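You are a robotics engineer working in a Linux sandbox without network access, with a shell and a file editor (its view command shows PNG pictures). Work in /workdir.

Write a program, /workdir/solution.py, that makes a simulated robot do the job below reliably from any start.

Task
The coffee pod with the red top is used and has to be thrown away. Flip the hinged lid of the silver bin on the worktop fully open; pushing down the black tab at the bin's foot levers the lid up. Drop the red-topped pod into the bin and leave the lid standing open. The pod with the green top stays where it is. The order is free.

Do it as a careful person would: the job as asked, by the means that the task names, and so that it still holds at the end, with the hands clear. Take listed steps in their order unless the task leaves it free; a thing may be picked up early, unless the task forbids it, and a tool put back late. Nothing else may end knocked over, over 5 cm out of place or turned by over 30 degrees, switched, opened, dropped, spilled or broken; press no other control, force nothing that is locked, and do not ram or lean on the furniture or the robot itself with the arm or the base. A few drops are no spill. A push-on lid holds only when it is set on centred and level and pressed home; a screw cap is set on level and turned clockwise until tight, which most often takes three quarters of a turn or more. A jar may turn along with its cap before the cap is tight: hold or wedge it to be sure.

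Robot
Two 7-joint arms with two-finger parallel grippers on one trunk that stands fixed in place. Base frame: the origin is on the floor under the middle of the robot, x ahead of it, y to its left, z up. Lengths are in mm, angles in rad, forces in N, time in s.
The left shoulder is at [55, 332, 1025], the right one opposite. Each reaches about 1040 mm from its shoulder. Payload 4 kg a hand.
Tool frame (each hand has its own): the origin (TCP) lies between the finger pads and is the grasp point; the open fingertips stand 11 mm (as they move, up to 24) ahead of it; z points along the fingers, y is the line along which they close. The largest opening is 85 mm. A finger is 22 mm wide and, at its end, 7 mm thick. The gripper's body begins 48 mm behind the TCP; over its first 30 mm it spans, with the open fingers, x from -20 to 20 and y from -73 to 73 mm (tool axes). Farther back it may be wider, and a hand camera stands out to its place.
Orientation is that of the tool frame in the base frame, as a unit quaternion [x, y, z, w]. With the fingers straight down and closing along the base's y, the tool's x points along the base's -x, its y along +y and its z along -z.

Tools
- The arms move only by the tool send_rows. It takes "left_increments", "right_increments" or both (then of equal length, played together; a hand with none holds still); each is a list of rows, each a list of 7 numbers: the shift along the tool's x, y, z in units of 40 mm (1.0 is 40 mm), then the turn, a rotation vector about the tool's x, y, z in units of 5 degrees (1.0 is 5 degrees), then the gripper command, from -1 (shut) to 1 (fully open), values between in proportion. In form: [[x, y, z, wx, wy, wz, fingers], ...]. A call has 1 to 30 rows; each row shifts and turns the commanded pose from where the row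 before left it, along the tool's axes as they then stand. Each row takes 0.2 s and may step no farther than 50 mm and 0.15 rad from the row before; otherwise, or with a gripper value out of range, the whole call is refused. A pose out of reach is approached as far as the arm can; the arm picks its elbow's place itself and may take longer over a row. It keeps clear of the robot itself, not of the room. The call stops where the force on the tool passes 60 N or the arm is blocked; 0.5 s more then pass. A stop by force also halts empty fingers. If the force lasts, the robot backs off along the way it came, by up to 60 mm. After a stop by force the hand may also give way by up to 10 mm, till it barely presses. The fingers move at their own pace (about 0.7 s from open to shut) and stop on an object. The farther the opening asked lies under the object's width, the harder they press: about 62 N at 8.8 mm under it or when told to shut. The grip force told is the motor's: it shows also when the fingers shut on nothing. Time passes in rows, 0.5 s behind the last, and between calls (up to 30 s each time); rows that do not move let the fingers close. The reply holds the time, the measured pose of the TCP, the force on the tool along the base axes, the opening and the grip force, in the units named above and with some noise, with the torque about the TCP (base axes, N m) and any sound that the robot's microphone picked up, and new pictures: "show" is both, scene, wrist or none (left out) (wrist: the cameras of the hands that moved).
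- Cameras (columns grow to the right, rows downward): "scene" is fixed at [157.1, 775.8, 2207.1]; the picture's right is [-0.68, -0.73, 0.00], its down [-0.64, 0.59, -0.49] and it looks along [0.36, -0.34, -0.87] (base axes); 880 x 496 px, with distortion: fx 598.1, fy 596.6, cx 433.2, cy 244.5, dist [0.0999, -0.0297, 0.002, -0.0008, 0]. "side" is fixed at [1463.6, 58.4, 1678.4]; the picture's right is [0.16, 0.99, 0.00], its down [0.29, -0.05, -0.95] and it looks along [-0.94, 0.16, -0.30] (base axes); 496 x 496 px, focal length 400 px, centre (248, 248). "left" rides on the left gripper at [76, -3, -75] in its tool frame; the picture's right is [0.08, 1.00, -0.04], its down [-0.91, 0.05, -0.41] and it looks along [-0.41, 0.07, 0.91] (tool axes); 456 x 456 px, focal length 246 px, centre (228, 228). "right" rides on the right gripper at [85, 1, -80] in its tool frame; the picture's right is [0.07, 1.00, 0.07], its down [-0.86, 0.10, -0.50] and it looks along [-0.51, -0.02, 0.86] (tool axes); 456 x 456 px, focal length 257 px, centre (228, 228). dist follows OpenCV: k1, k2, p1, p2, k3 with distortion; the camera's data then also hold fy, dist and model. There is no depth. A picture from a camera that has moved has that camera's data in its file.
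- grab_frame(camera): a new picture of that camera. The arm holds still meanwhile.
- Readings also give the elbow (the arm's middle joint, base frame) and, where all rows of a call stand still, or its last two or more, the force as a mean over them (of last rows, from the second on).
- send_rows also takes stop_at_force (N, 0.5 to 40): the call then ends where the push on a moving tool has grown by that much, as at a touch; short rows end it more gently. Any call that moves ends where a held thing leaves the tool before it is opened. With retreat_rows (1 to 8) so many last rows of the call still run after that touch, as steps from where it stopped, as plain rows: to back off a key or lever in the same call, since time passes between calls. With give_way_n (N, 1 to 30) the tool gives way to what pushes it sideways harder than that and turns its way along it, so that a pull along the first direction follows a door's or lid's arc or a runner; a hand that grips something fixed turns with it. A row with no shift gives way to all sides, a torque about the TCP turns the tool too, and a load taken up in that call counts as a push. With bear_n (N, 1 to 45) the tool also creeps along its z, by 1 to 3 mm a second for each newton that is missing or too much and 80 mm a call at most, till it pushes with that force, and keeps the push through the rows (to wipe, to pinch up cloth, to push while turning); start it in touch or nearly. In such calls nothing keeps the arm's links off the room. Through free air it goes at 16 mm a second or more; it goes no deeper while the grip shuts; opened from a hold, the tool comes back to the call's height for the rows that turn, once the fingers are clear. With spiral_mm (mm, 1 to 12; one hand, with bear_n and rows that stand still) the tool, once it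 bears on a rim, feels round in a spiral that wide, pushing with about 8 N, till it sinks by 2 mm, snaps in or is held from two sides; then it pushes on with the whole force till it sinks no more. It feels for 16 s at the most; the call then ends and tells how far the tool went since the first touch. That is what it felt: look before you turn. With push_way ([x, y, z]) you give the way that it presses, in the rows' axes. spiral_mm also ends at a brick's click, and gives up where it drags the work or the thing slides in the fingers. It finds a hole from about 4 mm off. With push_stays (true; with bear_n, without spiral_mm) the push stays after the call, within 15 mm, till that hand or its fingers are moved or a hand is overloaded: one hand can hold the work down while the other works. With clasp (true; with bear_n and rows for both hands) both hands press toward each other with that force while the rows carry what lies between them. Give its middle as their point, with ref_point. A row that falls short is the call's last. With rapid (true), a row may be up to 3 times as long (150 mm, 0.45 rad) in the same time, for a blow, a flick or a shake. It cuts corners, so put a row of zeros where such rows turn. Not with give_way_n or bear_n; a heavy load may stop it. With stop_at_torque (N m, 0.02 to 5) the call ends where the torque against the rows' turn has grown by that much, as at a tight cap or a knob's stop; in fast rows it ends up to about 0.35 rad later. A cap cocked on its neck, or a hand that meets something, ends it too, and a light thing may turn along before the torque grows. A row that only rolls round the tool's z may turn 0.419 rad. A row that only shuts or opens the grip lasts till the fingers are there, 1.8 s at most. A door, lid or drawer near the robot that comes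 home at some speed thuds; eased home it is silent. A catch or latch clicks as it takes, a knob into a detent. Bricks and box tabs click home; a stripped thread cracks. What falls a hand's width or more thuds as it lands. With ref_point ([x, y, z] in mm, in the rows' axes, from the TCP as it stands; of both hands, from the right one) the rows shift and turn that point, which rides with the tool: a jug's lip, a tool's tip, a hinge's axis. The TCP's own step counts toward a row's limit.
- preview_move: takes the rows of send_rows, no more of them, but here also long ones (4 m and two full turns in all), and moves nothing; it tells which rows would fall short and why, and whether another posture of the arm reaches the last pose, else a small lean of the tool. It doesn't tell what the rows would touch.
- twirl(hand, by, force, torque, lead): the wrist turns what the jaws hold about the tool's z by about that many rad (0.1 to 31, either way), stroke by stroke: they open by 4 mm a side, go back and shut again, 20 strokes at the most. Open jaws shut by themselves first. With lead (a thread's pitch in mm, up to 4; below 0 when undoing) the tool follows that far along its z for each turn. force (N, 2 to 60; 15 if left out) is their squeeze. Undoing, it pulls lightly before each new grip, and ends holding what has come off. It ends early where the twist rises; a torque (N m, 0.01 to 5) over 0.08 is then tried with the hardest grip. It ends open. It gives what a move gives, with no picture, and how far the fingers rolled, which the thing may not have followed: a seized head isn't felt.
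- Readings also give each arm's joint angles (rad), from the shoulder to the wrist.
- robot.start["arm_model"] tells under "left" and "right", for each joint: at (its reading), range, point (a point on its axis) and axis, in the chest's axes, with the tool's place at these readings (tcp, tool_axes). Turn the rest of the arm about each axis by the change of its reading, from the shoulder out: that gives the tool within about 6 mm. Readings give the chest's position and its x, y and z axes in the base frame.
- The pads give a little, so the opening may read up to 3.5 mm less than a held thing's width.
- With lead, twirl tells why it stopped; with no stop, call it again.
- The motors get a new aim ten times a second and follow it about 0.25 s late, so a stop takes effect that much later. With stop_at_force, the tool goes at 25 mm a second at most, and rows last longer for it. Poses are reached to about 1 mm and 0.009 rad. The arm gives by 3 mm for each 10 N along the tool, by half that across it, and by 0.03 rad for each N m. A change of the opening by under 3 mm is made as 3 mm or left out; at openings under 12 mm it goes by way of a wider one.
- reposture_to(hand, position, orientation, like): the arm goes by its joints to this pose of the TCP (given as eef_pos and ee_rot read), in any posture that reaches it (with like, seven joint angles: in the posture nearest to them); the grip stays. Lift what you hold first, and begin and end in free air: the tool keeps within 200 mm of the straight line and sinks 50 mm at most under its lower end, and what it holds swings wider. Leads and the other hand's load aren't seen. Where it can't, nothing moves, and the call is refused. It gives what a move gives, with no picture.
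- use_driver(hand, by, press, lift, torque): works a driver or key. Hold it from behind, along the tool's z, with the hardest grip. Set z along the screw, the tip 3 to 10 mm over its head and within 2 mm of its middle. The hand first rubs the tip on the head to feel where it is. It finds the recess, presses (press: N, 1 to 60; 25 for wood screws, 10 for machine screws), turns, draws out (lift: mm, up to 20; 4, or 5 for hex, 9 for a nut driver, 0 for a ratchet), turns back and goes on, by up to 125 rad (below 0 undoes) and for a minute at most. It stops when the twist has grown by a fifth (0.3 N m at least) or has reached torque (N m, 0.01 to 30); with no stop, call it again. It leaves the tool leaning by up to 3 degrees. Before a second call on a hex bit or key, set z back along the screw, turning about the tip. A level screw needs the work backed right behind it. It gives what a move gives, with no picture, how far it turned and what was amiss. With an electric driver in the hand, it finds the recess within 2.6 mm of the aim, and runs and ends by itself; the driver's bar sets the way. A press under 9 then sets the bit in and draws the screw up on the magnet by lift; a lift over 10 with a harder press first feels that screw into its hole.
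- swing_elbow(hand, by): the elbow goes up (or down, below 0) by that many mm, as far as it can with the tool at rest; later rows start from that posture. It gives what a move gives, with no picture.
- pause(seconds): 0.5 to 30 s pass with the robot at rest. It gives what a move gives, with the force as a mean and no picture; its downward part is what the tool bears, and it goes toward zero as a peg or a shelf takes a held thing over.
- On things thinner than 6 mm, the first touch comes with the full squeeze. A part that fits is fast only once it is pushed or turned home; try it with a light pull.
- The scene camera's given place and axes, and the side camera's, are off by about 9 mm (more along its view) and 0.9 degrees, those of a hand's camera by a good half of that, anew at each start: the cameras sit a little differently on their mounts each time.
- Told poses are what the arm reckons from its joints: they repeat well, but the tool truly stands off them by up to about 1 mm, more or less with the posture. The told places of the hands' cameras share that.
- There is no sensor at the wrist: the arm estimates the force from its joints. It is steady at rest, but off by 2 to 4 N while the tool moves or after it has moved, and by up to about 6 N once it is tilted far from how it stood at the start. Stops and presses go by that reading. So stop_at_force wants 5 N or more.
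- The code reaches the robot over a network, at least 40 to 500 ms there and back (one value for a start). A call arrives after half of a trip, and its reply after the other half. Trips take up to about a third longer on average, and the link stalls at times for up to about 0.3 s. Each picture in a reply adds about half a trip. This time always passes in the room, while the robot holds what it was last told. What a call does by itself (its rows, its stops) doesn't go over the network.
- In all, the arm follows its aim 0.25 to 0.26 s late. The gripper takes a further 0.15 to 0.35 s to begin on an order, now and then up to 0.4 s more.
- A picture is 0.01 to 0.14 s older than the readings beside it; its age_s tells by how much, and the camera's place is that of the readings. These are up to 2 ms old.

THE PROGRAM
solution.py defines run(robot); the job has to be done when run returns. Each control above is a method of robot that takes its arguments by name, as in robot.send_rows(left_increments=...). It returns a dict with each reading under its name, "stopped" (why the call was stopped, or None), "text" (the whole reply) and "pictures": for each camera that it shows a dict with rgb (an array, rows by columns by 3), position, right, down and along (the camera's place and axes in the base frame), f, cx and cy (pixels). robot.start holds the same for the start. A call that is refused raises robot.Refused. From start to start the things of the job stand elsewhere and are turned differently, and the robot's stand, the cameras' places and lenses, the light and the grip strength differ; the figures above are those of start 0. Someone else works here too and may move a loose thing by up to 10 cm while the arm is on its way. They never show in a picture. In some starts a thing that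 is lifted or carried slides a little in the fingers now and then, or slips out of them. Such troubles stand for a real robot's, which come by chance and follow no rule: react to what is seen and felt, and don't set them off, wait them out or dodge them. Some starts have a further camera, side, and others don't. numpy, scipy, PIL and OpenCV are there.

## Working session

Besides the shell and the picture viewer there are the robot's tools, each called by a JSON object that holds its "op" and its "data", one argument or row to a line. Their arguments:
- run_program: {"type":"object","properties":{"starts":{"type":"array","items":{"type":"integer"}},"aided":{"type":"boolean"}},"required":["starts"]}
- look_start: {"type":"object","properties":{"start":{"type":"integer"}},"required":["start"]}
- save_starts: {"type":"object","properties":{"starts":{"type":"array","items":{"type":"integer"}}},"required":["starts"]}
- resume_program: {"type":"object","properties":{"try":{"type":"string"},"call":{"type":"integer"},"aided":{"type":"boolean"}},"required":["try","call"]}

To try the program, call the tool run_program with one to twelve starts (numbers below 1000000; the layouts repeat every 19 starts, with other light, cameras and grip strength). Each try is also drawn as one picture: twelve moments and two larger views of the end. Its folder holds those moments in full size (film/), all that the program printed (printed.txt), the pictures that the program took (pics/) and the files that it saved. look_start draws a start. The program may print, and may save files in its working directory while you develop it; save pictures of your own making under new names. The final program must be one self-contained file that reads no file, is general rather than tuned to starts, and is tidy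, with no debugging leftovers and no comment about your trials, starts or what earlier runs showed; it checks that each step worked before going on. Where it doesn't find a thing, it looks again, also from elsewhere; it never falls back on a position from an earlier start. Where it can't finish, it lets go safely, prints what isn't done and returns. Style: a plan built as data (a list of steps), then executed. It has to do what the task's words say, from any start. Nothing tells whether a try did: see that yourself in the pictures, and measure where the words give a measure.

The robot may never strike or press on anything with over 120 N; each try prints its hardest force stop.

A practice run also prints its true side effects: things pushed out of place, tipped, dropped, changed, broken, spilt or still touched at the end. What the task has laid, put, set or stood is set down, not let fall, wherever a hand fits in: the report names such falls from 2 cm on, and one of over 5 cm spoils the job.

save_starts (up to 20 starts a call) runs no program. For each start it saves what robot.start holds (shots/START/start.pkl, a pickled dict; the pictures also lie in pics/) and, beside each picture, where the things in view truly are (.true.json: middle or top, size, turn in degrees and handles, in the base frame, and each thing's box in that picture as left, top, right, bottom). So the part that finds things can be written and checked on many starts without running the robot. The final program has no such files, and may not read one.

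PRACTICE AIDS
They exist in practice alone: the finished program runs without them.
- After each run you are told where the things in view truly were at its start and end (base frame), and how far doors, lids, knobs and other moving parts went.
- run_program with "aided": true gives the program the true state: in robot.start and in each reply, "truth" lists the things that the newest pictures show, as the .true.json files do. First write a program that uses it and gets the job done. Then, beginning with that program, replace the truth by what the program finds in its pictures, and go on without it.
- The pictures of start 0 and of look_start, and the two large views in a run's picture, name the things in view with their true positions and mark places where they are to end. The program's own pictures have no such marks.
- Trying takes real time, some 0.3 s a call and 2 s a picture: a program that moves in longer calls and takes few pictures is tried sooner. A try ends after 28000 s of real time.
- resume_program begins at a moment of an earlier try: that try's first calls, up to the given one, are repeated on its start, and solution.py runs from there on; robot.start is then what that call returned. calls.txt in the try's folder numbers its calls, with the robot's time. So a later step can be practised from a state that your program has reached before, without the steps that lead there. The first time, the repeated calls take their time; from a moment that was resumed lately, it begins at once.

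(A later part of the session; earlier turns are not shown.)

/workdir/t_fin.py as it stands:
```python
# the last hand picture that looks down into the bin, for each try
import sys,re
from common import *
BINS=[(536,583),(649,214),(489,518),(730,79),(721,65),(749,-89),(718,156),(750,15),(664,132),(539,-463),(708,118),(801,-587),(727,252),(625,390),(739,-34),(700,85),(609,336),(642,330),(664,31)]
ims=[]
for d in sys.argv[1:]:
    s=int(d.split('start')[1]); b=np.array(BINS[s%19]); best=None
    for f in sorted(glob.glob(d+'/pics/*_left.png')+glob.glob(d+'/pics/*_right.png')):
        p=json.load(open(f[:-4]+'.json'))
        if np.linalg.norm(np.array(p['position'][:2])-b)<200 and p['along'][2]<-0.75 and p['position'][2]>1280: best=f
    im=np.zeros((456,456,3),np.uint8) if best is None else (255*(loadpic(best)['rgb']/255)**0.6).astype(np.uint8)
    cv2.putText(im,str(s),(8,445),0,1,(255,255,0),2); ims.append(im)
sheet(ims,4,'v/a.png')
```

View /workdir/v/a.png

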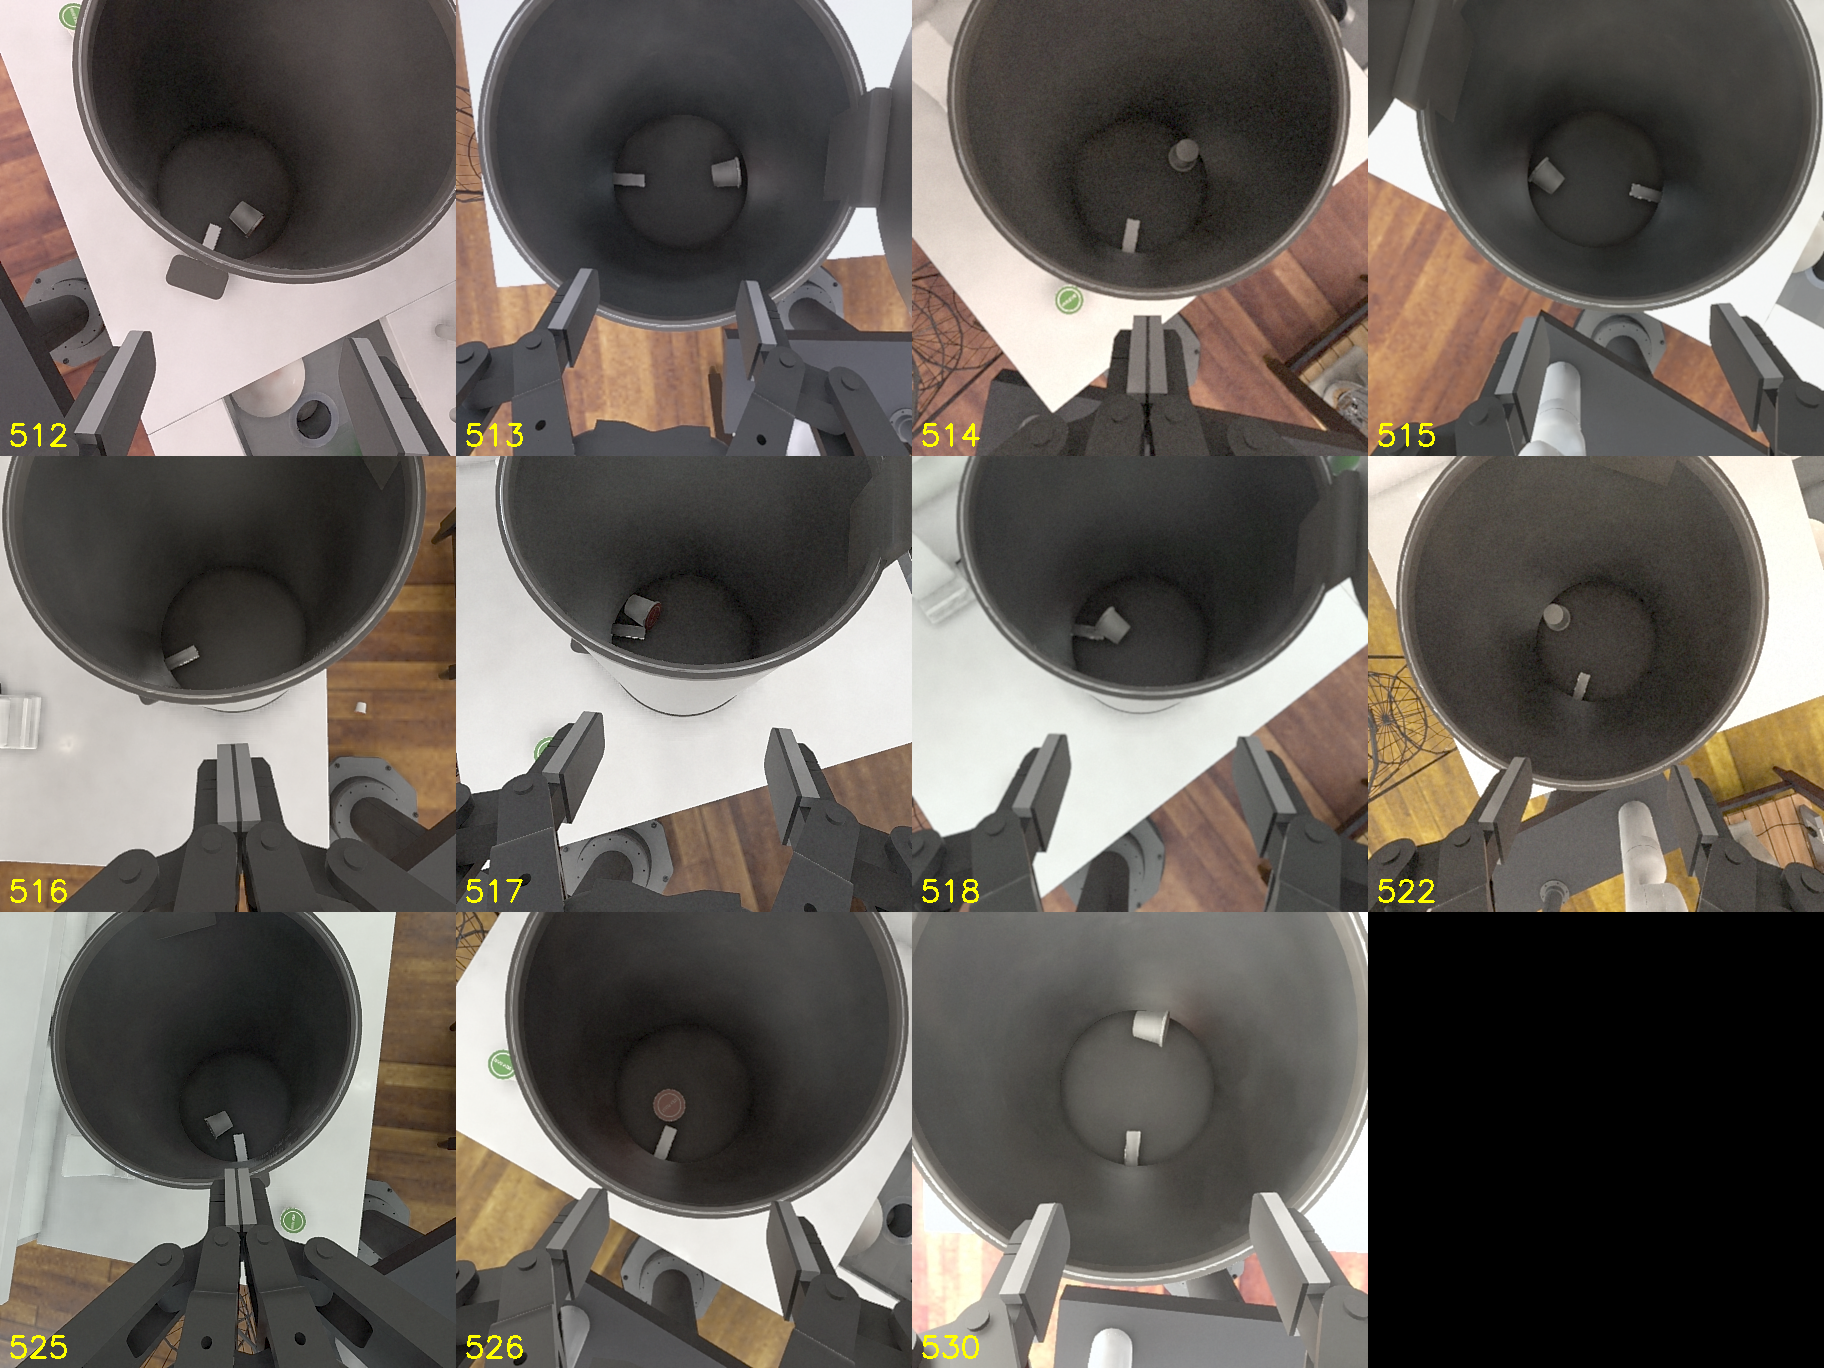

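{"op": "run_program", "data": {
  "starts": [532,533,534,535,536,537,538,539,540,541,542]
}}

```text
start 532: the program ran to its end; ended at 161 s after 69 calls; force stops 0; side effects: none; picture: runs/036_start532/film.png
truly, at the start (base frame, mm): trash can lid middle [536.0, 584.0, 1275.0], turned to -0.0 degrees (shut 0.0, open 94.0); dark roast pod middle [589.0, 360.0, 934.0], turned 114.0 degrees; trash can middle [535.0, 583.0, 1085.0], turned 177.0 degrees; house blend pod middle [493.0, 785.0, 934.0], turned -84.0 degrees; trash can pedal middle [543.0, 733.0, 951.0], turned to -0.0 degrees (shut 0.0, open 6.0)
truly, at the end (base frame, mm): trash can lid middle [529.0, 435.0, 1386.0], turned to 94.0 degrees (shut 0.0, open 94.0); dark roast pod middle [485.0, 573.0, 958.0], turned -2.0 degrees; trash can top [536.0, 583.0, 936.0], turned 177.0 degrees; trash can middle [536.0, 583.0, 1085.0], turned 177.0 degrees
truly, parts that move: trash can lid turns from 0 (shut) to 94 (open) degrees: -0 at the start, -0 to 94 on the way, 94 at the end; trash can pedal turns from 0 (shut) to 6 (open) degrees: -0 at the start, -0 to 6.5 on the way, -0 at the end; filter tap lever turns from 0 (shut) to 60 (open) degrees: 0 at the start, 0 to 0 on the way, 0 at the end

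start 533: the program ran to its end; ended at 176 s after 88 calls; force stops 0; side effects: none; picture: runs/036_start533/film.png
truly, at the start (base frame, mm): trash can lid middle [648.0, 214.0, 1271.0], turned to -0.0 degrees (shut 0.0, open 94.0); dark roast pod middle [912.0, 18.0, 929.0], turned -155.0 degrees; house blend pod middle [437.0, 288.0, 929.0], turned -40.0 degrees; trash can pedal middle [499.0, 209.0, 947.0], turned to -0.0 degrees (shut 0.0, open 6.0); trash can middle [649.0, 214.0, 1080.0], turned -88.0 degrees
truly, at the end (base frame, mm): trash can lid middle [797.0, 219.0, 1381.0], turned to 94.0 degrees (shut 0.0, open 94.0); dark roast pod middle [606.0, 164.0, 951.0], turned -69.0 degrees; trash can top [649.0, 214.0, 932.0], turned -88.0 degrees
truly, parts that move: trash can lid turns from 0 (shut) to 94 (open) degrees: -0 at the start, -0 to 94 on the way, 94 at the end; trash can pedal turns from 0 (shut) to 6 (open) degrees: -0 at the start, -0 to 6.5 on the way, -0 at the end; peninsula top drawer slides from 0 (shut) to 410 (open) mm: 0 at the start, 0 to 0 on the way, 0 at the end; filter tap lever turns from 0 (shut) to 60 (open) degrees: 0 at the start, 0 to 0 on the way, 0 at the end

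start 534: the program ran to its end; ended at 175 s after 82 calls; force stops 0; side effects: none; picture: runs/036_start534/film.png
truly, at the start (base frame, mm): trash can lid middle [489.0, 517.0, 1272.0], turned to -0.0 degrees (shut 0.0, open 94.0); dark roast pod middle [703.0, 286.0, 931.0], turned -108.0 degrees; house blend pod middle [436.0, 771.0, 931.0], turned -85.0 degrees; trash can middle [489.0, 518.0, 1082.0], turned 18.0 degrees
truly, at the end (base frame, mm): trash can lid middle [444.0, 659.0, 1383.0], turned to 94.0 degrees (shut 0.0, open 94.0); trash can middle [489.0, 518.0, 1082.0], turned 18.0 degrees
truly, parts that move: trash can lid turns from 0 (shut) to 94 (open) degrees: -0 at the start, -0 to 94 on the way, 94 at the end; filter tap lever turns from 0 (shut) to 60 (open) degrees: 0 at the start, 0 to 0 on the way, 0 at the end; trash can pedal turns from 0 (shut) to 6 (open) degrees: -0 at the start, -0 to 6.5 on the way, -0 at the end; peninsula top drawer slides from 0 (shut) to 410 (open) mm: 0 at the start, 0 to 0 on the way, 0 at the end; kitchen faucet lever turns from 0 (shut) to 60 (open) degrees: 0 at the start, 0 to 0 on the way, 0 at the end

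start 535: the program ran to its end; ended at 253 s after 108 calls; force stops 0; side effects: none; picture: runs/036_start535/film.png
truly, at the start (base frame, mm): trash can lid middle [730.0, 80.0, 1283.0], turned to -0.0 degrees (shut 0.0, open 94.0); dark roast pod middle [846.0, -138.0, 942.0], turned 144.0 degrees; house blend pod middle [551.0, 201.0, 942.0], turned -38.0 degrees; trash can pedal middle [761.0, 226.0, 959.0], turned to -0.0 degrees (shut 0.0, open 6.0)
truly, at the end (base frame, mm): trash can lid middle [698.0, -65.0, 1394.0], turned to 94.0 degrees (shut 0.0, open 94.0)
truly, parts that move: trash can lid turns from 0 (shut) to 94 (open) degrees: -0 at the start, -0 to 94 on the way, 94 at the end; trash can pedal turns from 0 (shut) to 6 (open) degrees: -0 at the start, -0 to 6.5 on the way, -0 at the end; peninsula top drawer slides from 0 (shut) to 410 (open) mm: 0 at the start, 0 to 0 on the way, 0 at the end

start 536: the program ran to its end; ended at 166 s after 83 calls; force stops 0; side effects: none; picture: runs/036_start536/film.png
truly, at the start (base frame, mm): trash can lid middle [721.0, 66.0, 1284.0], turned to -0.0 degrees (shut 0.0, open 94.0); dark roast pod middle [909.0, -216.0, 943.0], turned 18.0 degrees; house blend pod middle [474.0, 165.0, 943.0], turned -49.0 degrees; trash can pedal middle [675.0, 207.0, 960.0], turned to -0.0 degrees (shut 0.0, open 6.0)
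truly, at the end (base frame, mm): trash can lid middle [766.0, -76.0, 1395.0], turned to 94.0 degrees (shut 0.0, open 94.0)
truly, parts that move: trash can lid turns from 0 (shut) to 94 (open) degrees: -0 at the start, -0 to 94 on the way, 94 at the end; trash can pedal turns from 0 (shut) to 6 (open) degrees: -0 at the start, -0 to 6.5 on the way, -0 at the end; peninsula top drawer slides from 0 (shut) to 410 (open) mm: 0 at the start, 0 to 0 on the way, 0 at the end; filter tap lever turns from 0 (shut) to 60 (open) degrees: 0 at the start, 0 to 0 on the way, 0 at the end

start 537: the program ran to its end; ended at 190 s after 96 calls; force stops 0; side effects: none; picture: runs/036_start537/film.png
truly, at the start (base frame, mm): trash can lid middle [749.0, -88.0, 1273.0], turned to -0.0 degrees (shut 0.0, open 94.0); dark roast pod middle [744.0, -412.0, 931.0], turned -178.0 degrees; house blend pod middle [483.0, 83.0, 931.0], turned -52.0 degrees
truly, at the end (base frame, mm): trash can lid middle [732.0, -236.0, 1384.0], turned to 94.0 degrees (shut 0.0, open 94.0); dark roast pod middle [676.0, -113.0, 953.0], turned 145.0 degrees; trash can top [749.0, -89.0, 934.0], turned 173.0 degrees
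truly, parts that move: trash can lid turns from 0 (shut) to 94 (open) degrees: -0 at the start, -0 to 94 on the way, 94 at the end; trash can pedal turns from 0 (shut) to 6 (open) degrees: -0 at the start, -0 to 6.5 on the way, -0 at the end; peninsula top drawer slides from 0 (shut) to 410 (open) mm: 0 at the start, 0 to 0 on the way, 0 at the end

start 538: the program ran to its end; ended at 207 s after 85 calls; force stops 0; side effects: none; picture: runs/036_start538/film.png
truly, at the start (base frame, mm): trash can lid middle [717.0, 156.0, 1279.0], turned to -0.0 degrees (shut 0.0, open 94.0); dark roast pod middle [910.0, -157.0, 937.0], turned -119.0 degrees; house blend pod middle [462.0, 175.0, 937.0], turned -45.0 degrees; trash can pedal middle [597.0, 68.0, 955.0], turned to -0.0 degrees (shut 0.0, open 6.0); trash can middle [718.0, 156.0, 1088.0], turned -54.0 degrees
truly, at the end (base frame, mm): trash can lid middle [837.0, 244.0, 1390.0], turned to 94.0 degrees (shut 0.0, open 94.0)
truly, parts that move: trash can lid turns from 0 (shut) to 94 (open) degrees: -0 at the start, -0 to 94 on the way, 94 at the end; trash can pedal turns from 0 (shut) to 6 (open) degrees: -0 at the start, -0 to 6.5 on the way, -0 at the end; peninsula top drawer slides from 0 (shut) to 410 (open) mm: 0 at the start, 0 to 0 on the way, 0 at the end; filter tap lever turns from 0 (shut) to 60 (open) degrees: 0 at the start, 0 to 0 on the way, 0 at the end

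start 539: the program ran to its end; ended at 220 s after 96 calls; force stops 0; side effects: none; picture: runs/036_start539/film.png
truly, at the start (base frame, mm): trash can lid middle [751.0, 15.0, 1269.0], turned to -0.0 degrees (shut 0.0, open 94.0); dark roast pod middle [870.0, -242.0, 927.0], turned 71.0 degrees; house blend pod middle [519.0, 150.0, 927.0], turned -51.0 degrees
truly, at the end (base frame, mm): trash can lid middle [629.0, -70.0, 1379.0], turned to 94.0 degrees (shut 0.0, open 94.0); dark roast pod middle [743.0, -68.0, 949.0], turned -67.0 degrees; trash can top [750.0, 14.0, 930.0], turned 125.0 degrees
truly, parts that move: trash can lid turns from 0 (shut) to 94 (open) degrees: -0 at the start, -0 to 94 on the way, 94 at the end; trash can pedal turns from 0 (shut) to 6 (open) degrees: -0 at the start, -0 to 6.5 on the way, -0 at the end; peninsula top drawer slides from 0 (shut) to 410 (open) mm: 0 at the start, 0 to 0 on the way, 0 at the end
share_out_work: no hand reaches the pedal

start 540: the program ran to its end; ended at 146 s after 74 calls; force stops 0; side effects: none; picture: runs/036_start540/film.png
truly, at the start (base frame, mm): trash can lid middle [663.0, 132.0, 1278.0], turned to -0.0 degrees (shut 0.0, open 94.0); dark roast pod middle [652.0, -278.0, 936.0], turned -25.0 degrees; house blend pod middle [549.0, 328.0, 936.0], turned -95.0 degrees; trash can pedal middle [517.0, 161.0, 953.0], turned to -0.0 degrees (shut 0.0, open 6.0); trash can middle [664.0, 132.0, 1087.0], turned -101.0 degrees
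truly, at the end (base frame, mm): trash can lid middle [809.0, 103.0, 1388.0], turned to 94.0 degrees (shut 0.0, open 94.0)
truly, parts that move: trash can lid turns from 0 (shut) to 94 (open) degrees: -0 at the start, -0 to 94 on the way, 94 at the end; trash can pedal turns from 0 (shut) to 6 (open) degrees: -0 at the start, -0 to 6.5 on the way, -0 at the end; peninsula top drawer slides from 0 (shut) to 410 (open) mm: 0 at the start, 0 to 0 on the way, 0 at the end; filter tap lever turns from 0 (shut) to 60 (open) degrees: 0 at the start, 0 to 0 on the way, 0 at the end

start 541: the program ran to its end; ended at 154 s after 85 calls; force stops 0; side effects: none; picture: runs/036_start541/film.png
truly, at the start (base frame, mm): trash can lid middle [539.0, -462.0, 1269.0], turned to -0.0 degrees (shut 0.0, open 94.0); dark roast pod middle [440.0, -843.0, 927.0], turned -12.0 degrees; trash can middle [540.0, -463.0, 1078.0], turned -136.0 degrees; trash can pedal middle [436.0, -355.0, 945.0], turned to -0.0 degrees (shut 0.0, open 6.0)
truly, at the end (base frame, mm): trash can lid middle [642.0, -569.0, 1380.0], turned to 94.0 degrees (shut 0.0, open 94.0); trash can pedal middle [436.0, -355.0, 945.0], turned to -0.0 degrees (shut 0.0, open 6.0)
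truly, parts that move: trash can lid turns from 0 (shut) to 94 (open) degrees: -0 at the start, -0 to 94 on the way, 94 at the end; trash can pedal turns from 0 (shut) to 6 (open) degrees: -0 at the start, -0 to 6.5 on the way, -0 at the end; filter tap lever turns from 0 (shut) to 60 (open) degrees: 0 at the start, 0 to 0 on the way, 0 at the end

start 542: the program ran to its end; ended at 184 s after 89 calls; force stops 0; side effects: none; picture: runs/036_start542/film.png
truly, at the start (base frame, mm): trash can lid middle [708.0, 117.0, 1272.0], turned to -0.0 degrees (shut 0.0, open 94.0); dark roast pod middle [910.0, -140.0, 931.0], turned 70.0 degrees; house blend pod middle [467.0, 248.0, 931.0], turned -45.0 degrees; trash can middle [707.0, 118.0, 1082.0], turned 37.0 degrees
truly, at the end (base frame, mm): trash can lid middle [618.0, 236.0, 1383.0], turned to 94.0 degrees (shut 0.0, open 94.0)
truly, parts that move: trash can lid turns from 0 (shut) to 94 (open) degrees: -0 at the start, -0 to 94 on the way, 94 at the end; trash can pedal turns from 0 (shut) to 6 (open) degrees: -0 at the start, -0 to 6.5 on the way, -0 at the end; peninsula top drawer slides from 0 (shut) to 410 (open) mm: 0 at the start, 0 to 0 on the way, 0 at the end
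```

```bash
cd /workdir && python t_fin.py runs/036_start*; cat runs/036_start539/calls.txt | head -45 | tr '\n' ';'
```

```text
1 0.1 s grab_frame;2 0.2 s grab_frame;3 0.3 s grab_frame;4 0.4 s grab_frame;5 11.5 s reposture_to;6 14.8 s reposture_to;7 14.8 s grab_frame;8 15.0 s grab_frame;9 15.1 s grab_frame;10 39.6 s reposture_to;11 39.6 s grab_frame;12 39.8 s grab_frame;13 39.9 s grab_frame;14 64.4 s send_rows;15 67.2 s reposture_to;16 68.8 s reposture_to;17 70.5 s reposture_to;18 72.0 s reposture_to;19 74.1 s reposture_to;20 76.5 s reposture_to;21 78.5 s reposture_to;22 78.6 s grab_frame;23 78.7 s grab_frame;24 78.8 s grab_frame;25 81.5 s send_rows;26 84.9 s send_rows;27 85.9 s send_rows;28 86.8 s send_rows;29 87.8 s send_rows;30 88.8 s send_rows;31 89.8 s send_rows;32 90.8 s send_rows;33 91.7 s send_rows;34 92.0 s grab_frame;35 92.1 s grab_frame;36 94.1 s send_rows;37 94.2 s grab_frame;38 94.3 s grab_frame;39 100.3 s send_rows;40 102.9 s send_rows;41 104.5 s send_rows;42 104.6 s grab_frame;43 104.7 s grab_frame;44 104.8 s grab_frame;45 105.0 s grab_frame;
```

View /workdir/v/a.png

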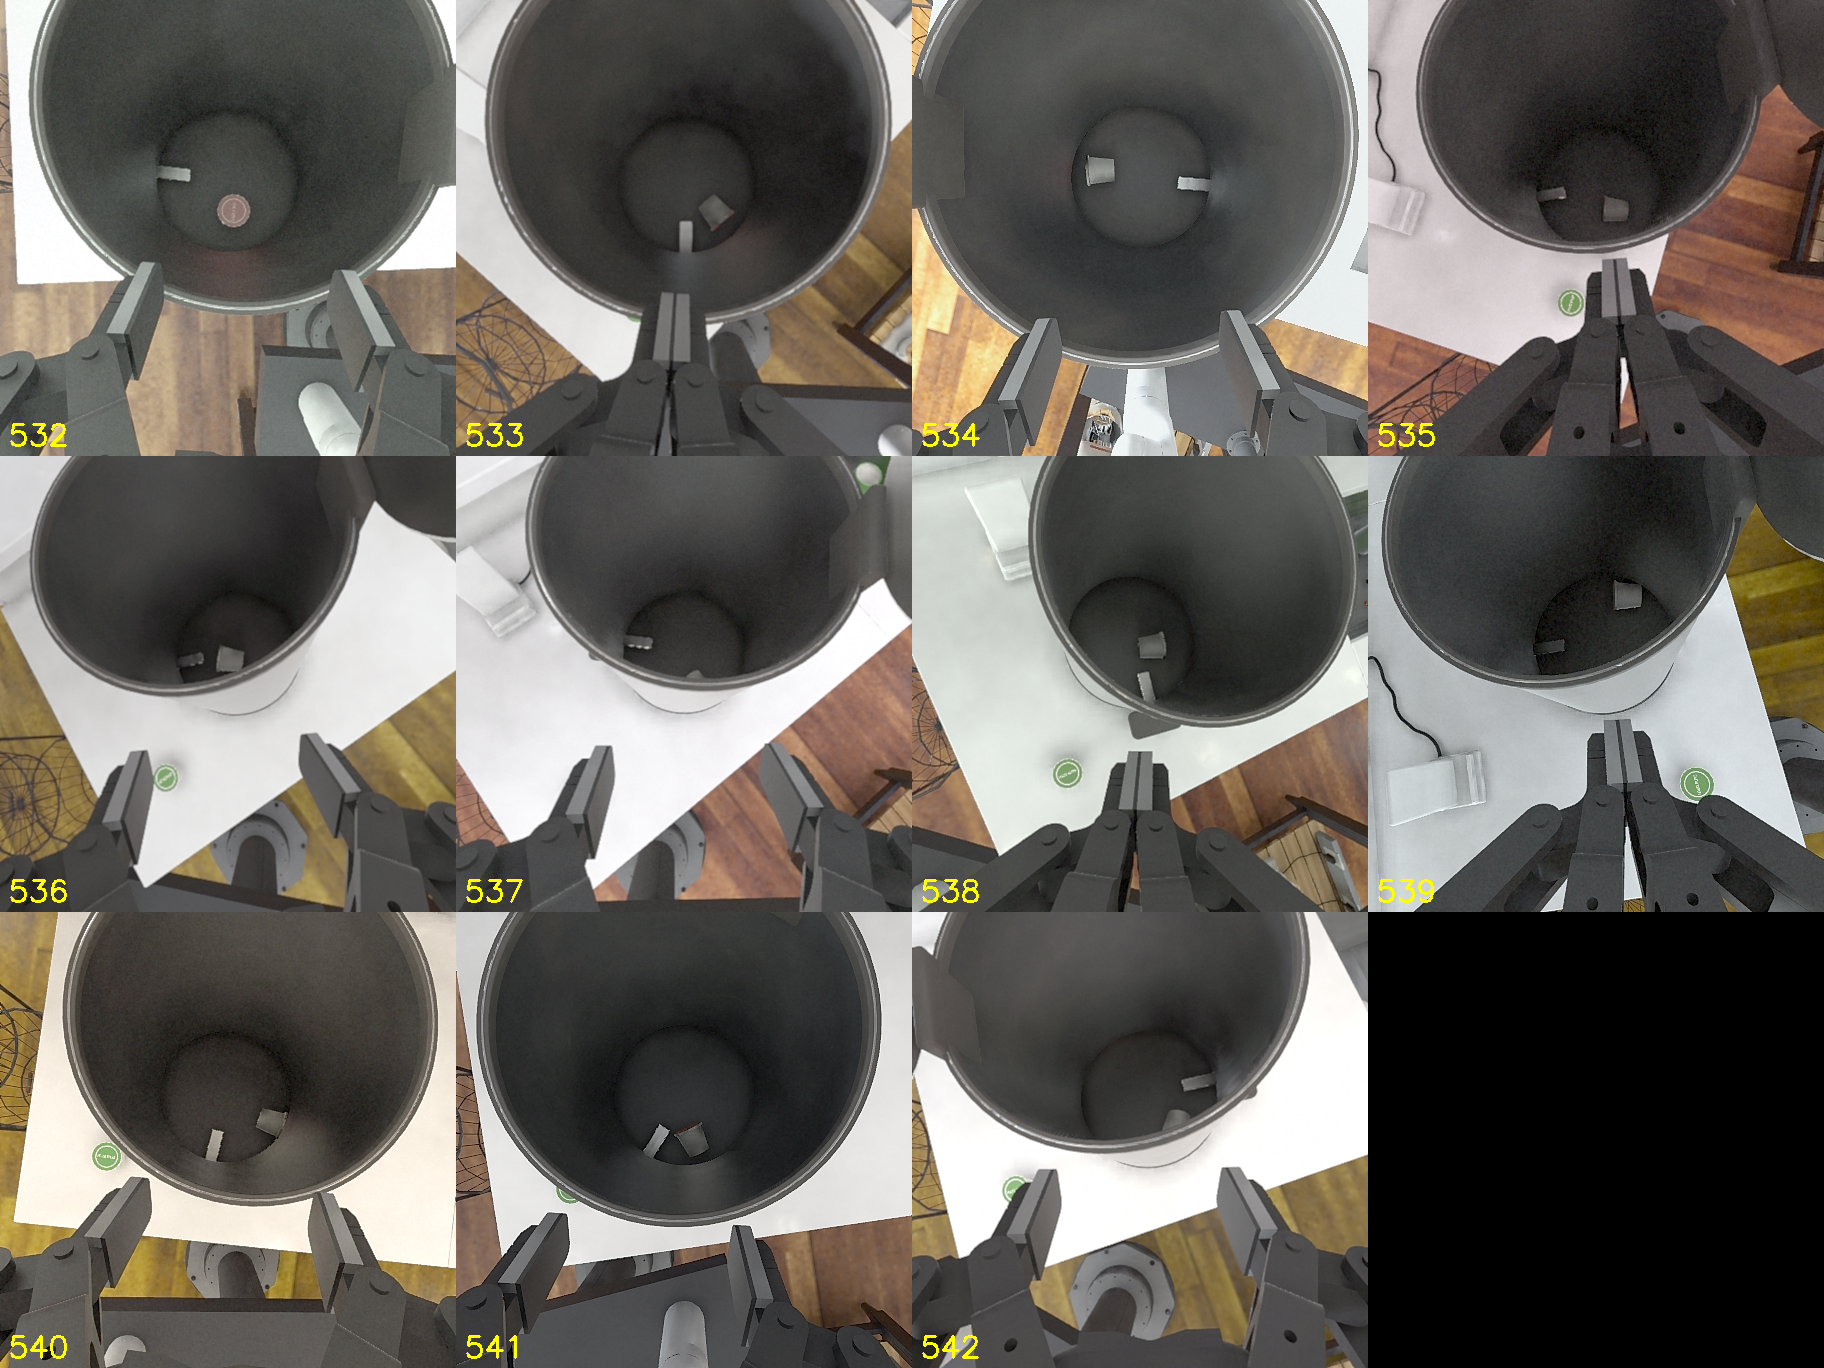

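{"op": "run_program", "data": {
  "starts": [543,544,545,546,547,548,549,550,551,558,562]
}}

```text
start 543: the program ran to its end; ended at 136 s after 69 calls; force stops 0; side effects: none; picture: runs/037_start543/film.png
truly, at the start (base frame, mm): trash can lid middle [801.0, -586.0, 1276.0], turned to -0.0 degrees (shut 0.0, open 94.0); dark roast pod middle [518.0, -616.0, 934.0], turned 44.0 degrees; house blend pod middle [525.0, -175.0, 934.0], turned -85.0 degrees
truly, at the end (base frame, mm): trash can lid middle [737.0, -720.0, 1387.0], turned to 94.0 degrees (shut 0.0, open 94.0)
truly, parts that move: trash can lid turns from 0 (shut) to 94 (open) degrees: -0 at the start, -0 to 94 on the way, 94 at the end; trash can pedal turns from 0 (shut) to 6 (open) degrees: -0 at the start, -0 to 6.5 on the way, -0 at the end; peninsula top drawer slides from 0 (shut) to 410 (open) mm: 0 at the start, 0 to 0 on the way, 0 at the end

start 544: the program ran to its end; ended at 260 s after 107 calls; force stops 0; side effects: none; picture: runs/037_start544/film.png
truly, at the start (base frame, mm): trash can lid middle [726.0, 252.0, 1287.0], turned to -0.0 degrees (shut 0.0, open 94.0); dark roast pod middle [868.0, 85.0, 946.0], turned 92.0 degrees; house blend pod middle [473.0, 280.0, 946.0], turned -40.0 degrees; trash can pedal middle [590.0, 312.0, 963.0], turned to -0.0 degrees (shut 0.0, open 6.0); trash can middle [727.0, 252.0, 1097.0], turned -114.0 degrees
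truly, at the end (base frame, mm): trash can lid middle [862.0, 192.0, 1398.0], turned to 94.0 degrees (shut 0.0, open 94.0)
truly, parts that move: trash can lid turns from 0 (shut) to 94 (open) degrees: -0 at the start, -0 to 94 on the way, 94 at the end; trash can pedal turns from 0 (shut) to 6 (open) degrees: -0 at the start, -0 to 6.5 on the way, -0 at the end; peninsula top drawer slides from 0 (shut) to 410 (open) mm: 0 at the start, 0 to 0 on the way, 0 at the end
drop_pod: the pod is not in the fingers

start 545: the program ran to its end; ended at 159 s after 79 calls; force stops 0; side effects: none; picture: runs/037_start545/film.png
truly, at the start (base frame, mm): trash can lid middle [624.0, 390.0, 1270.0], turned to -0.0 degrees (shut 0.0, open 94.0); dark roast pod middle [717.0, 103.0, 929.0], turned 110.0 degrees; trash can pedal middle [478.0, 361.0, 946.0], turned to -0.0 degrees (shut 0.0, open 6.0); trash can middle [625.0, 391.0, 1080.0], turned -79.0 degrees; house blend pod middle [504.0, 654.0, 929.0], turned -88.0 degrees
truly, at the end (base frame, mm): trash can lid middle [770.0, 420.0, 1381.0], turned to 94.0 degrees (shut 0.0, open 94.0); trash can pedal middle [478.0, 361.0, 946.0], turned to -0.0 degrees (shut 0.0, open 6.0)
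truly, parts that move: trash can lid turns from 0 (shut) to 94 (open) degrees: -0 at the start, -0 to 94 on the way, 94 at the end; trash can pedal turns from 0 (shut) to 6 (open) degrees: -0 at the start, -0 to 6.5 on the way, -0 at the end; peninsula top drawer slides from 0 (shut) to 410 (open) mm: 0 at the start, 0 to 0 on the way, 0 at the end

start 546: the program ran to its end; ended at 143 s after 71 calls; force stops 0; side effects: none; picture: runs/037_start546/film.png
truly, at the start (base frame, mm): trash can lid middle [739.0, -33.0, 1278.0], turned to -0.0 degrees (shut 0.0, open 94.0); dark roast pod middle [411.0, -178.0, 937.0], turned 152.0 degrees; house blend pod middle [534.0, 253.0, 937.0], turned -97.0 degrees; trash can pedal middle [688.0, 107.0, 954.0], turned to -0.0 degrees (shut 0.0, open 6.0)
truly, at the end (base frame, mm): trash can lid middle [790.0, -173.0, 1389.0], turned to 94.0 degrees (shut 0.0, open 94.0)
truly, parts that move: trash can lid turns from 0 (shut) to 94 (open) degrees: -0 at the start, -0 to 94 on the way, 94 at the end; trash can pedal turns from 0 (shut) to 6 (open) degrees: -0 at the start, -0 to 6.5 on the way, -0 at the end; filter tap lever turns from 0 (shut) to 60 (open) degrees: 0 at the start, 0 to 0 on the way, 0 at the end

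start 547: the program ran to its end; ended at 182 s after 91 calls; force stops 0; side effects: none; picture: runs/037_start547/film.png
truly, at the start (base frame, mm): trash can lid middle [699.0, 85.0, 1269.0], turned to -0.0 degrees (shut 0.0, open 94.0); dark roast pod middle [905.0, -167.0, 927.0], turned -127.0 degrees; house blend pod middle [485.0, 256.0, 927.0], turned -46.0 degrees; trash can pedal middle [579.0, -4.0, 945.0], turned to -0.0 degrees (shut 0.0, open 6.0); trash can middle [699.0, 86.0, 1078.0], turned -53.0 degrees
truly, at the end (base frame, mm): trash can lid middle [818.0, 174.0, 1380.0], turned to 94.0 degrees (shut 0.0, open 94.0); dark roast pod middle [684.0, 59.0, 949.0], turned -65.0 degrees
truly, parts that move: trash can lid turns from 0 (shut) to 94 (open) degrees: -0 at the start, -0 to 94 on the way, 94 at the end; trash can pedal turns from 0 (shut) to 6 (open) degrees: -0 at the start, -0 to 6.5 on the way, -0 at the end; peninsula top drawer slides from 0 (shut) to 410 (open) mm: 0 at the start, 0 to 0 on the way, 0 at the end; filter tap lever turns from 0 (shut) to 60 (open) degrees: 0 at the start, 0 to 0 on the way, 0 at the end

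start 548: the program ran to its end; ended at 179 s after 77 calls; force stops 0; side effects: none; picture: runs/037_start548/film.png
truly, at the start (base frame, mm): trash can lid middle [609.0, 335.0, 1281.0], turned to -0.0 degrees (shut 0.0, open 94.0); dark roast pod middle [771.0, 71.0, 940.0], turned -178.0 degrees; trash can pedal middle [532.0, 207.0, 957.0], turned to -0.0 degrees (shut 0.0, open 6.0); trash can middle [610.0, 336.0, 1091.0], turned -31.0 degrees; house blend pod middle [509.0, 511.0, 940.0], turned -86.0 degrees
truly, at the end (base frame, mm): trash can lid middle [686.0, 463.0, 1392.0], turned to 94.0 degrees (shut 0.0, open 94.0)
truly, parts that move: trash can lid turns from 0 (shut) to 94 (open) degrees: -0 at the start, -0 to 94 on the way, 94 at the end; trash can pedal turns from 0 (shut) to 6 (open) degrees: -0 at the start, -0 to 6.5 on the way, -0 at the end; peninsula top drawer slides from 0 (shut) to 410 (open) mm: 0 at the start, 0 to 0 on the way, 0 at the end; filter tap lever turns from 0 (shut) to 60 (open) degrees: 0 at the start, 0 to 0 on the way, 0 at the end

start 549: the program ran to its end; ended at 150 s after 76 calls; force stops 0; side effects: none; picture: runs/037_start549/film.png
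truly, at the start (base frame, mm): trash can lid middle [641.0, 330.0, 1276.0], turned to -0.0 degrees (shut 0.0, open 94.0); dark roast pod middle [785.0, 25.0, 934.0], turned 174.0 degrees; trash can pedal middle [492.0, 327.0, 952.0], turned to -0.0 degrees (shut 0.0, open 6.0); house blend pod middle [521.0, 512.0, 934.0], turned -87.0 degrees; trash can middle [642.0, 330.0, 1085.0], turned -89.0 degrees
truly, at the end (base frame, mm): trash can lid middle [790.0, 334.0, 1387.0], turned to 94.0 degrees (shut 0.0, open 94.0)
truly, parts that move: trash can lid turns from 0 (shut) to 94 (open) degrees: -0 at the start, -0 to 94 on the way, 94 at the end; trash can pedal turns from 0 (shut) to 6 (open) degrees: -0 at the start, -0 to 6.5 on the way, -0 at the end; peninsula top drawer slides from 0 (shut) to 410 (open) mm: 0 at the start, 0 to 0 on the way, 0 at the end; filter tap lever turns from 0 (shut) to 60 (open) degrees: 0 at the start, 0 to 0 on the way, 0 at the end

start 550: the program ran to its end; ended at 161 s after 77 calls; force stops 0; side effects: none; picture: runs/037_start550/film.png
truly, at the start (base frame, mm): trash can lid middle [663.0, 31.0, 1285.0], turned to -0.0 degrees (shut 0.0, open 94.0); dark roast pod middle [583.0, -185.0, 943.0], turned 174.0 degrees; house blend pod middle [581.0, 398.0, 943.0], turned -97.0 degrees; trash can pedal middle [552.0, -68.0, 960.0], turned to -0.0 degrees (shut 0.0, open 6.0); trash can middle [664.0, 32.0, 1094.0], turned -48.0 degrees
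truly, at the end (base frame, mm): trash can lid middle [775.0, 130.0, 1395.0], turned to 94.0 degrees (shut 0.0, open 94.0)
truly, parts that move: trash can lid turns from 0 (shut) to 94 (open) degrees: -0 at the start, -0 to 94 on the way, 94 at the end; trash can pedal turns from 0 (shut) to 6 (open) degrees: -0 at the start, -0 to 6.5 on the way, -0 at the end; filter tap lever turns from 0 (shut) to 60 (open) degrees: 0 at the start, 0 to 0 on the way, 0 at the end; peninsula top drawer slides from 0 (shut) to 410 (open) mm: 0 at the start, 0 to 0 on the way, 0 at the end

start 551: the program ran to its end; ended at 236 s after 94 calls; force stops 0; side effects: none; picture: runs/037_start551/film.png
truly, at the start (base frame, mm): trash can lid middle [536.0, 584.0, 1275.0], turned to -0.0 degrees (shut 0.0, open 94.0); dark roast pod middle [589.0, 360.0, 934.0], turned 114.0 degrees; trash can middle [535.0, 583.0, 1085.0], turned 177.0 degrees; house blend pod middle [493.0, 785.0, 934.0], turned -84.0 degrees; trash can pedal middle [543.0, 733.0, 951.0], turned to -0.0 degrees (shut 0.0, open 6.0)
truly, at the end (base frame, mm): trash can lid middle [529.0, 435.0, 1386.0], turned to 94.0 degrees (shut 0.0, open 94.0); trash can middle [536.0, 583.0, 1085.0], turned 177.0 degrees; house blend pod middle [493.0, 785.0, 934.0], turned -84.0 degrees
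truly, parts that move: trash can lid turns from 0 (shut) to 94 (open) degrees: -0 at the start, -0 to 94 on the way, 94 at the end; trash can pedal turns from 0 (shut) to 6 (open) degrees: -0 at the start, -0 to 6.5 on the way, -0 at the end
catch_lid: the lid shut before the hand was under it

start 558: the program ran to its end; ended at 241 s after 98 calls; force stops 0; side effects: none; picture: runs/037_start558/film.png
truly, at the start (base frame, mm): trash can lid middle [751.0, 15.0, 1269.0], turned to -0.0 degrees (shut 0.0, open 94.0); dark roast pod middle [870.0, -242.0, 927.0], turned 71.0 degrees; house blend pod middle [519.0, 150.0, 927.0], turned -51.0 degrees
truly, at the end (base frame, mm): trash can lid middle [629.0, -70.0, 1379.0], turned to 94.0 degrees (shut 0.0, open 94.0)
truly, parts that move: trash can lid turns from 0 (shut) to 94 (open) degrees: -0 at the start, -0 to 94 on the way, 94 at the end; trash can pedal turns from 0 (shut) to 6 (open) degrees: -0 at the start, -0 to 6.5 on the way, -0 at the end; peninsula top drawer slides from 0 (shut) to 410 (open) mm: 0 at the start, 0 to 0 on the way, 0 at the end
share_out_work: no hand reaches the pedal

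start 562: the program ran to its end; ended at 155 s after 83 calls; force stops 0; side effects: none; picture: runs/037_start562/film.png
truly, at the start (base frame, mm): trash can lid middle [801.0, -586.0, 1276.0], turned to -0.0 degrees (shut 0.0, open 94.0); dark roast pod middle [518.0, -616.0, 934.0], turned 44.0 degrees; house blend pod middle [525.0, -175.0, 934.0], turned -85.0 degrees
truly, at the end (base frame, mm): trash can lid middle [737.0, -720.0, 1387.0], turned to 94.0 degrees (shut 0.0, open 94.0)
truly, parts that move: trash can lid turns from 0 (shut) to 94 (open) degrees: -0 at the start, -0 to 94 on the way, 94 at the end; trash can pedal turns from 0 (shut) to 6 (open) degrees: -0 at the start, -0 to 6.5 on the way, -0 at the end; peninsula top drawer slides from 0 (shut) to 410 (open) mm: 0 at the start, 0 to 0 on the way, 0 at the end
```

```bash
cd /workdir && md5sum solution.py final_candidate1.py runs/037_start562/solution.py && python t_fin.py runs/037_start*; for s in 551 558; do echo "== $s"; head -62 runs/037_start$s/calls.txt | tr '\n' ';'; echo; done; ls runs/037_start551/pics | grep png | tr '\n' ' '
```

```text
0bb56d20ed9848cbab57570fcc9f28ba  solution.py
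0bb56d20ed9848cbab57570fcc9f28ba  final_candidate1.py
0bb56d20ed9848cbab57570fcc9f28ba  runs/037_start562/solution.py
== 551
1 0.2 s grab_frame;2 0.7 s grab_frame;3 1.2 s grab_frame;4 1.8 s grab_frame;5 12.8 s reposture_to;6 16.2 s reposture_to;7 16.6 s grab_frame;8 17.1 s grab_frame;9 17.6 s grab_frame;10 42.4 s send_rows;11 44.1 s reposture_to;12 45.7 s reposture_to;13 47.9 s reposture_to;14 48.2 s grab_frame;15 48.8 s grab_frame;16 49.3 s grab_frame;17 52.6 s send_rows;18 56.2 s send_rows;19 57.4 s send_rows;20 58.7 s send_rows;21 59.9 s send_rows;22 60.2 s grab_frame;23 60.8 s grab_frame;24 63.5 s send_rows;25 63.8 s grab_frame;26 64.3 s grab_frame;27 66.9 s send_rows;28 69.5 s reposture_to;29 71.1 s reposture_to;30 72.5 s reposture_to;31 74.5 s reposture_to;32 74.8 s grab_frame;33 75.4 s grab_frame;34 75.9 s grab_frame;35 104.1 s reposture_to;36 104.4 s grab_frame;37 105.0 s grab_frame;38 105.5 s grab_frame;39 109.1 s send_rows;40 112.7 s send_rows;41 113.9 s send_rows;42 115.2 s send_rows;43 116.4 s send_rows;44 116.8 s grab_frame;45 117.3 s grab_frame;46 119.7 s send_rows;47 120.0 s grab_frame;48 120.6 s grab_frame;49 127.2 s send_rows;50 130.0 s send_rows;51 131.9 s send_rows;52 132.2 s grab_frame;53 132.7 s grab_frame;54 133.2 s grab_frame;55 133.8 s grab_frame;56 135.3 s grab_frame;57 135.9 s grab_frame;58 168.3 s send_rows;59 171.2 s reposture_to;60 174.4 s reposture_to;61 176.6 s reposture_to;62 180.2 s reposture_to;
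== 558
1 0.2 s grab_frame;2 0.6 s grab_frame;3 1.0 s grab_frame;4 1.3 s grab_frame;5 10.6 s reposture_to;6 14.4 s reposture_to;7 18.3 s reposture_to;8 18.6 s grab_frame;9 19.0 s grab_frame;10 19.4 s grab_frame;11 24.1 s reposture_to;12 24.4 s grab_frame;13 24.8 s grab_frame;14 25.1 s grab_frame;15 51.9 s reposture_to;16 52.2 s grab_frame;17 52.6 s grab_frame;18 53.0 s grab_frame;19 80.2 s send_rows;20 83.1 s reposture_to;21 85.5 s reposture_to;22 88.1 s reposture_to;23 90.5 s reposture_to;24 92.6 s reposture_to;25 92.9 s grab_frame;26 93.3 s grab_frame;27 93.7 s grab_frame;28 97.0 s send_rows;29 100.5 s send_rows;30 101.7 s send_rows;31 102.8 s send_rows;32 104.0 s send_rows;33 105.1 s send_rows;34 106.3 s send_rows;35 107.4 s send_rows;36 107.7 s grab_frame;37 108.1 s grab_frame;38 110.7 s send_rows;39 110.9 s grab_frame;40 111.3 s grab_frame;41 117.7 s send_rows;42 120.5 s send_rows;43 122.2 s send_rows;44 122.5 s grab_frame;45 122.9 s grab_frame;46 123.4 s grab_frame;47 123.8 s grab_frame;48 125.1 s grab_frame;49 125.5 s grab_frame;50 158.0 s reposture_to;51 160.8 s reposture_to;52 164.5 s reposture_to;53 167.6 s reposture_to;54 170.5 s reposture_to;55 173.0 s reposture_to;56 173.2 s grab_frame;57 173.7 s grab_frame;58 174.0 s grab_frame;59 179.3 s send_rows;60 181.9 s send_rows;61 183.5 s send_rows;62 185.6 s reposture_to;
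000_left.png 000_right.png 000_scene.png 000_side.png 001_scene.png 002_side.png 003_left.png 004_right.png 008_scene.png 009_side.png 010_left.png 017_scene.png 018_side.png 019_left.png 026_scene.png 027_side.png 029_scene.png 030_side.png 038_scene.png 039_side.png 040_left.png 043_scene.png 044_side.png 045_left.png 052_scene.png 053_side.png 055_scene.png 056_side.png 061_scene.png 062_side.png 063_left.png 064_right.png 065_scene.png 066_side.png 076_scene.png 077_side.png 078_left.png 092_scene.png 093_side.png 100_scene.png 101_side.png 102_left.png 105_scene.png 106_side.png 107_left.png 108_right.png 
```

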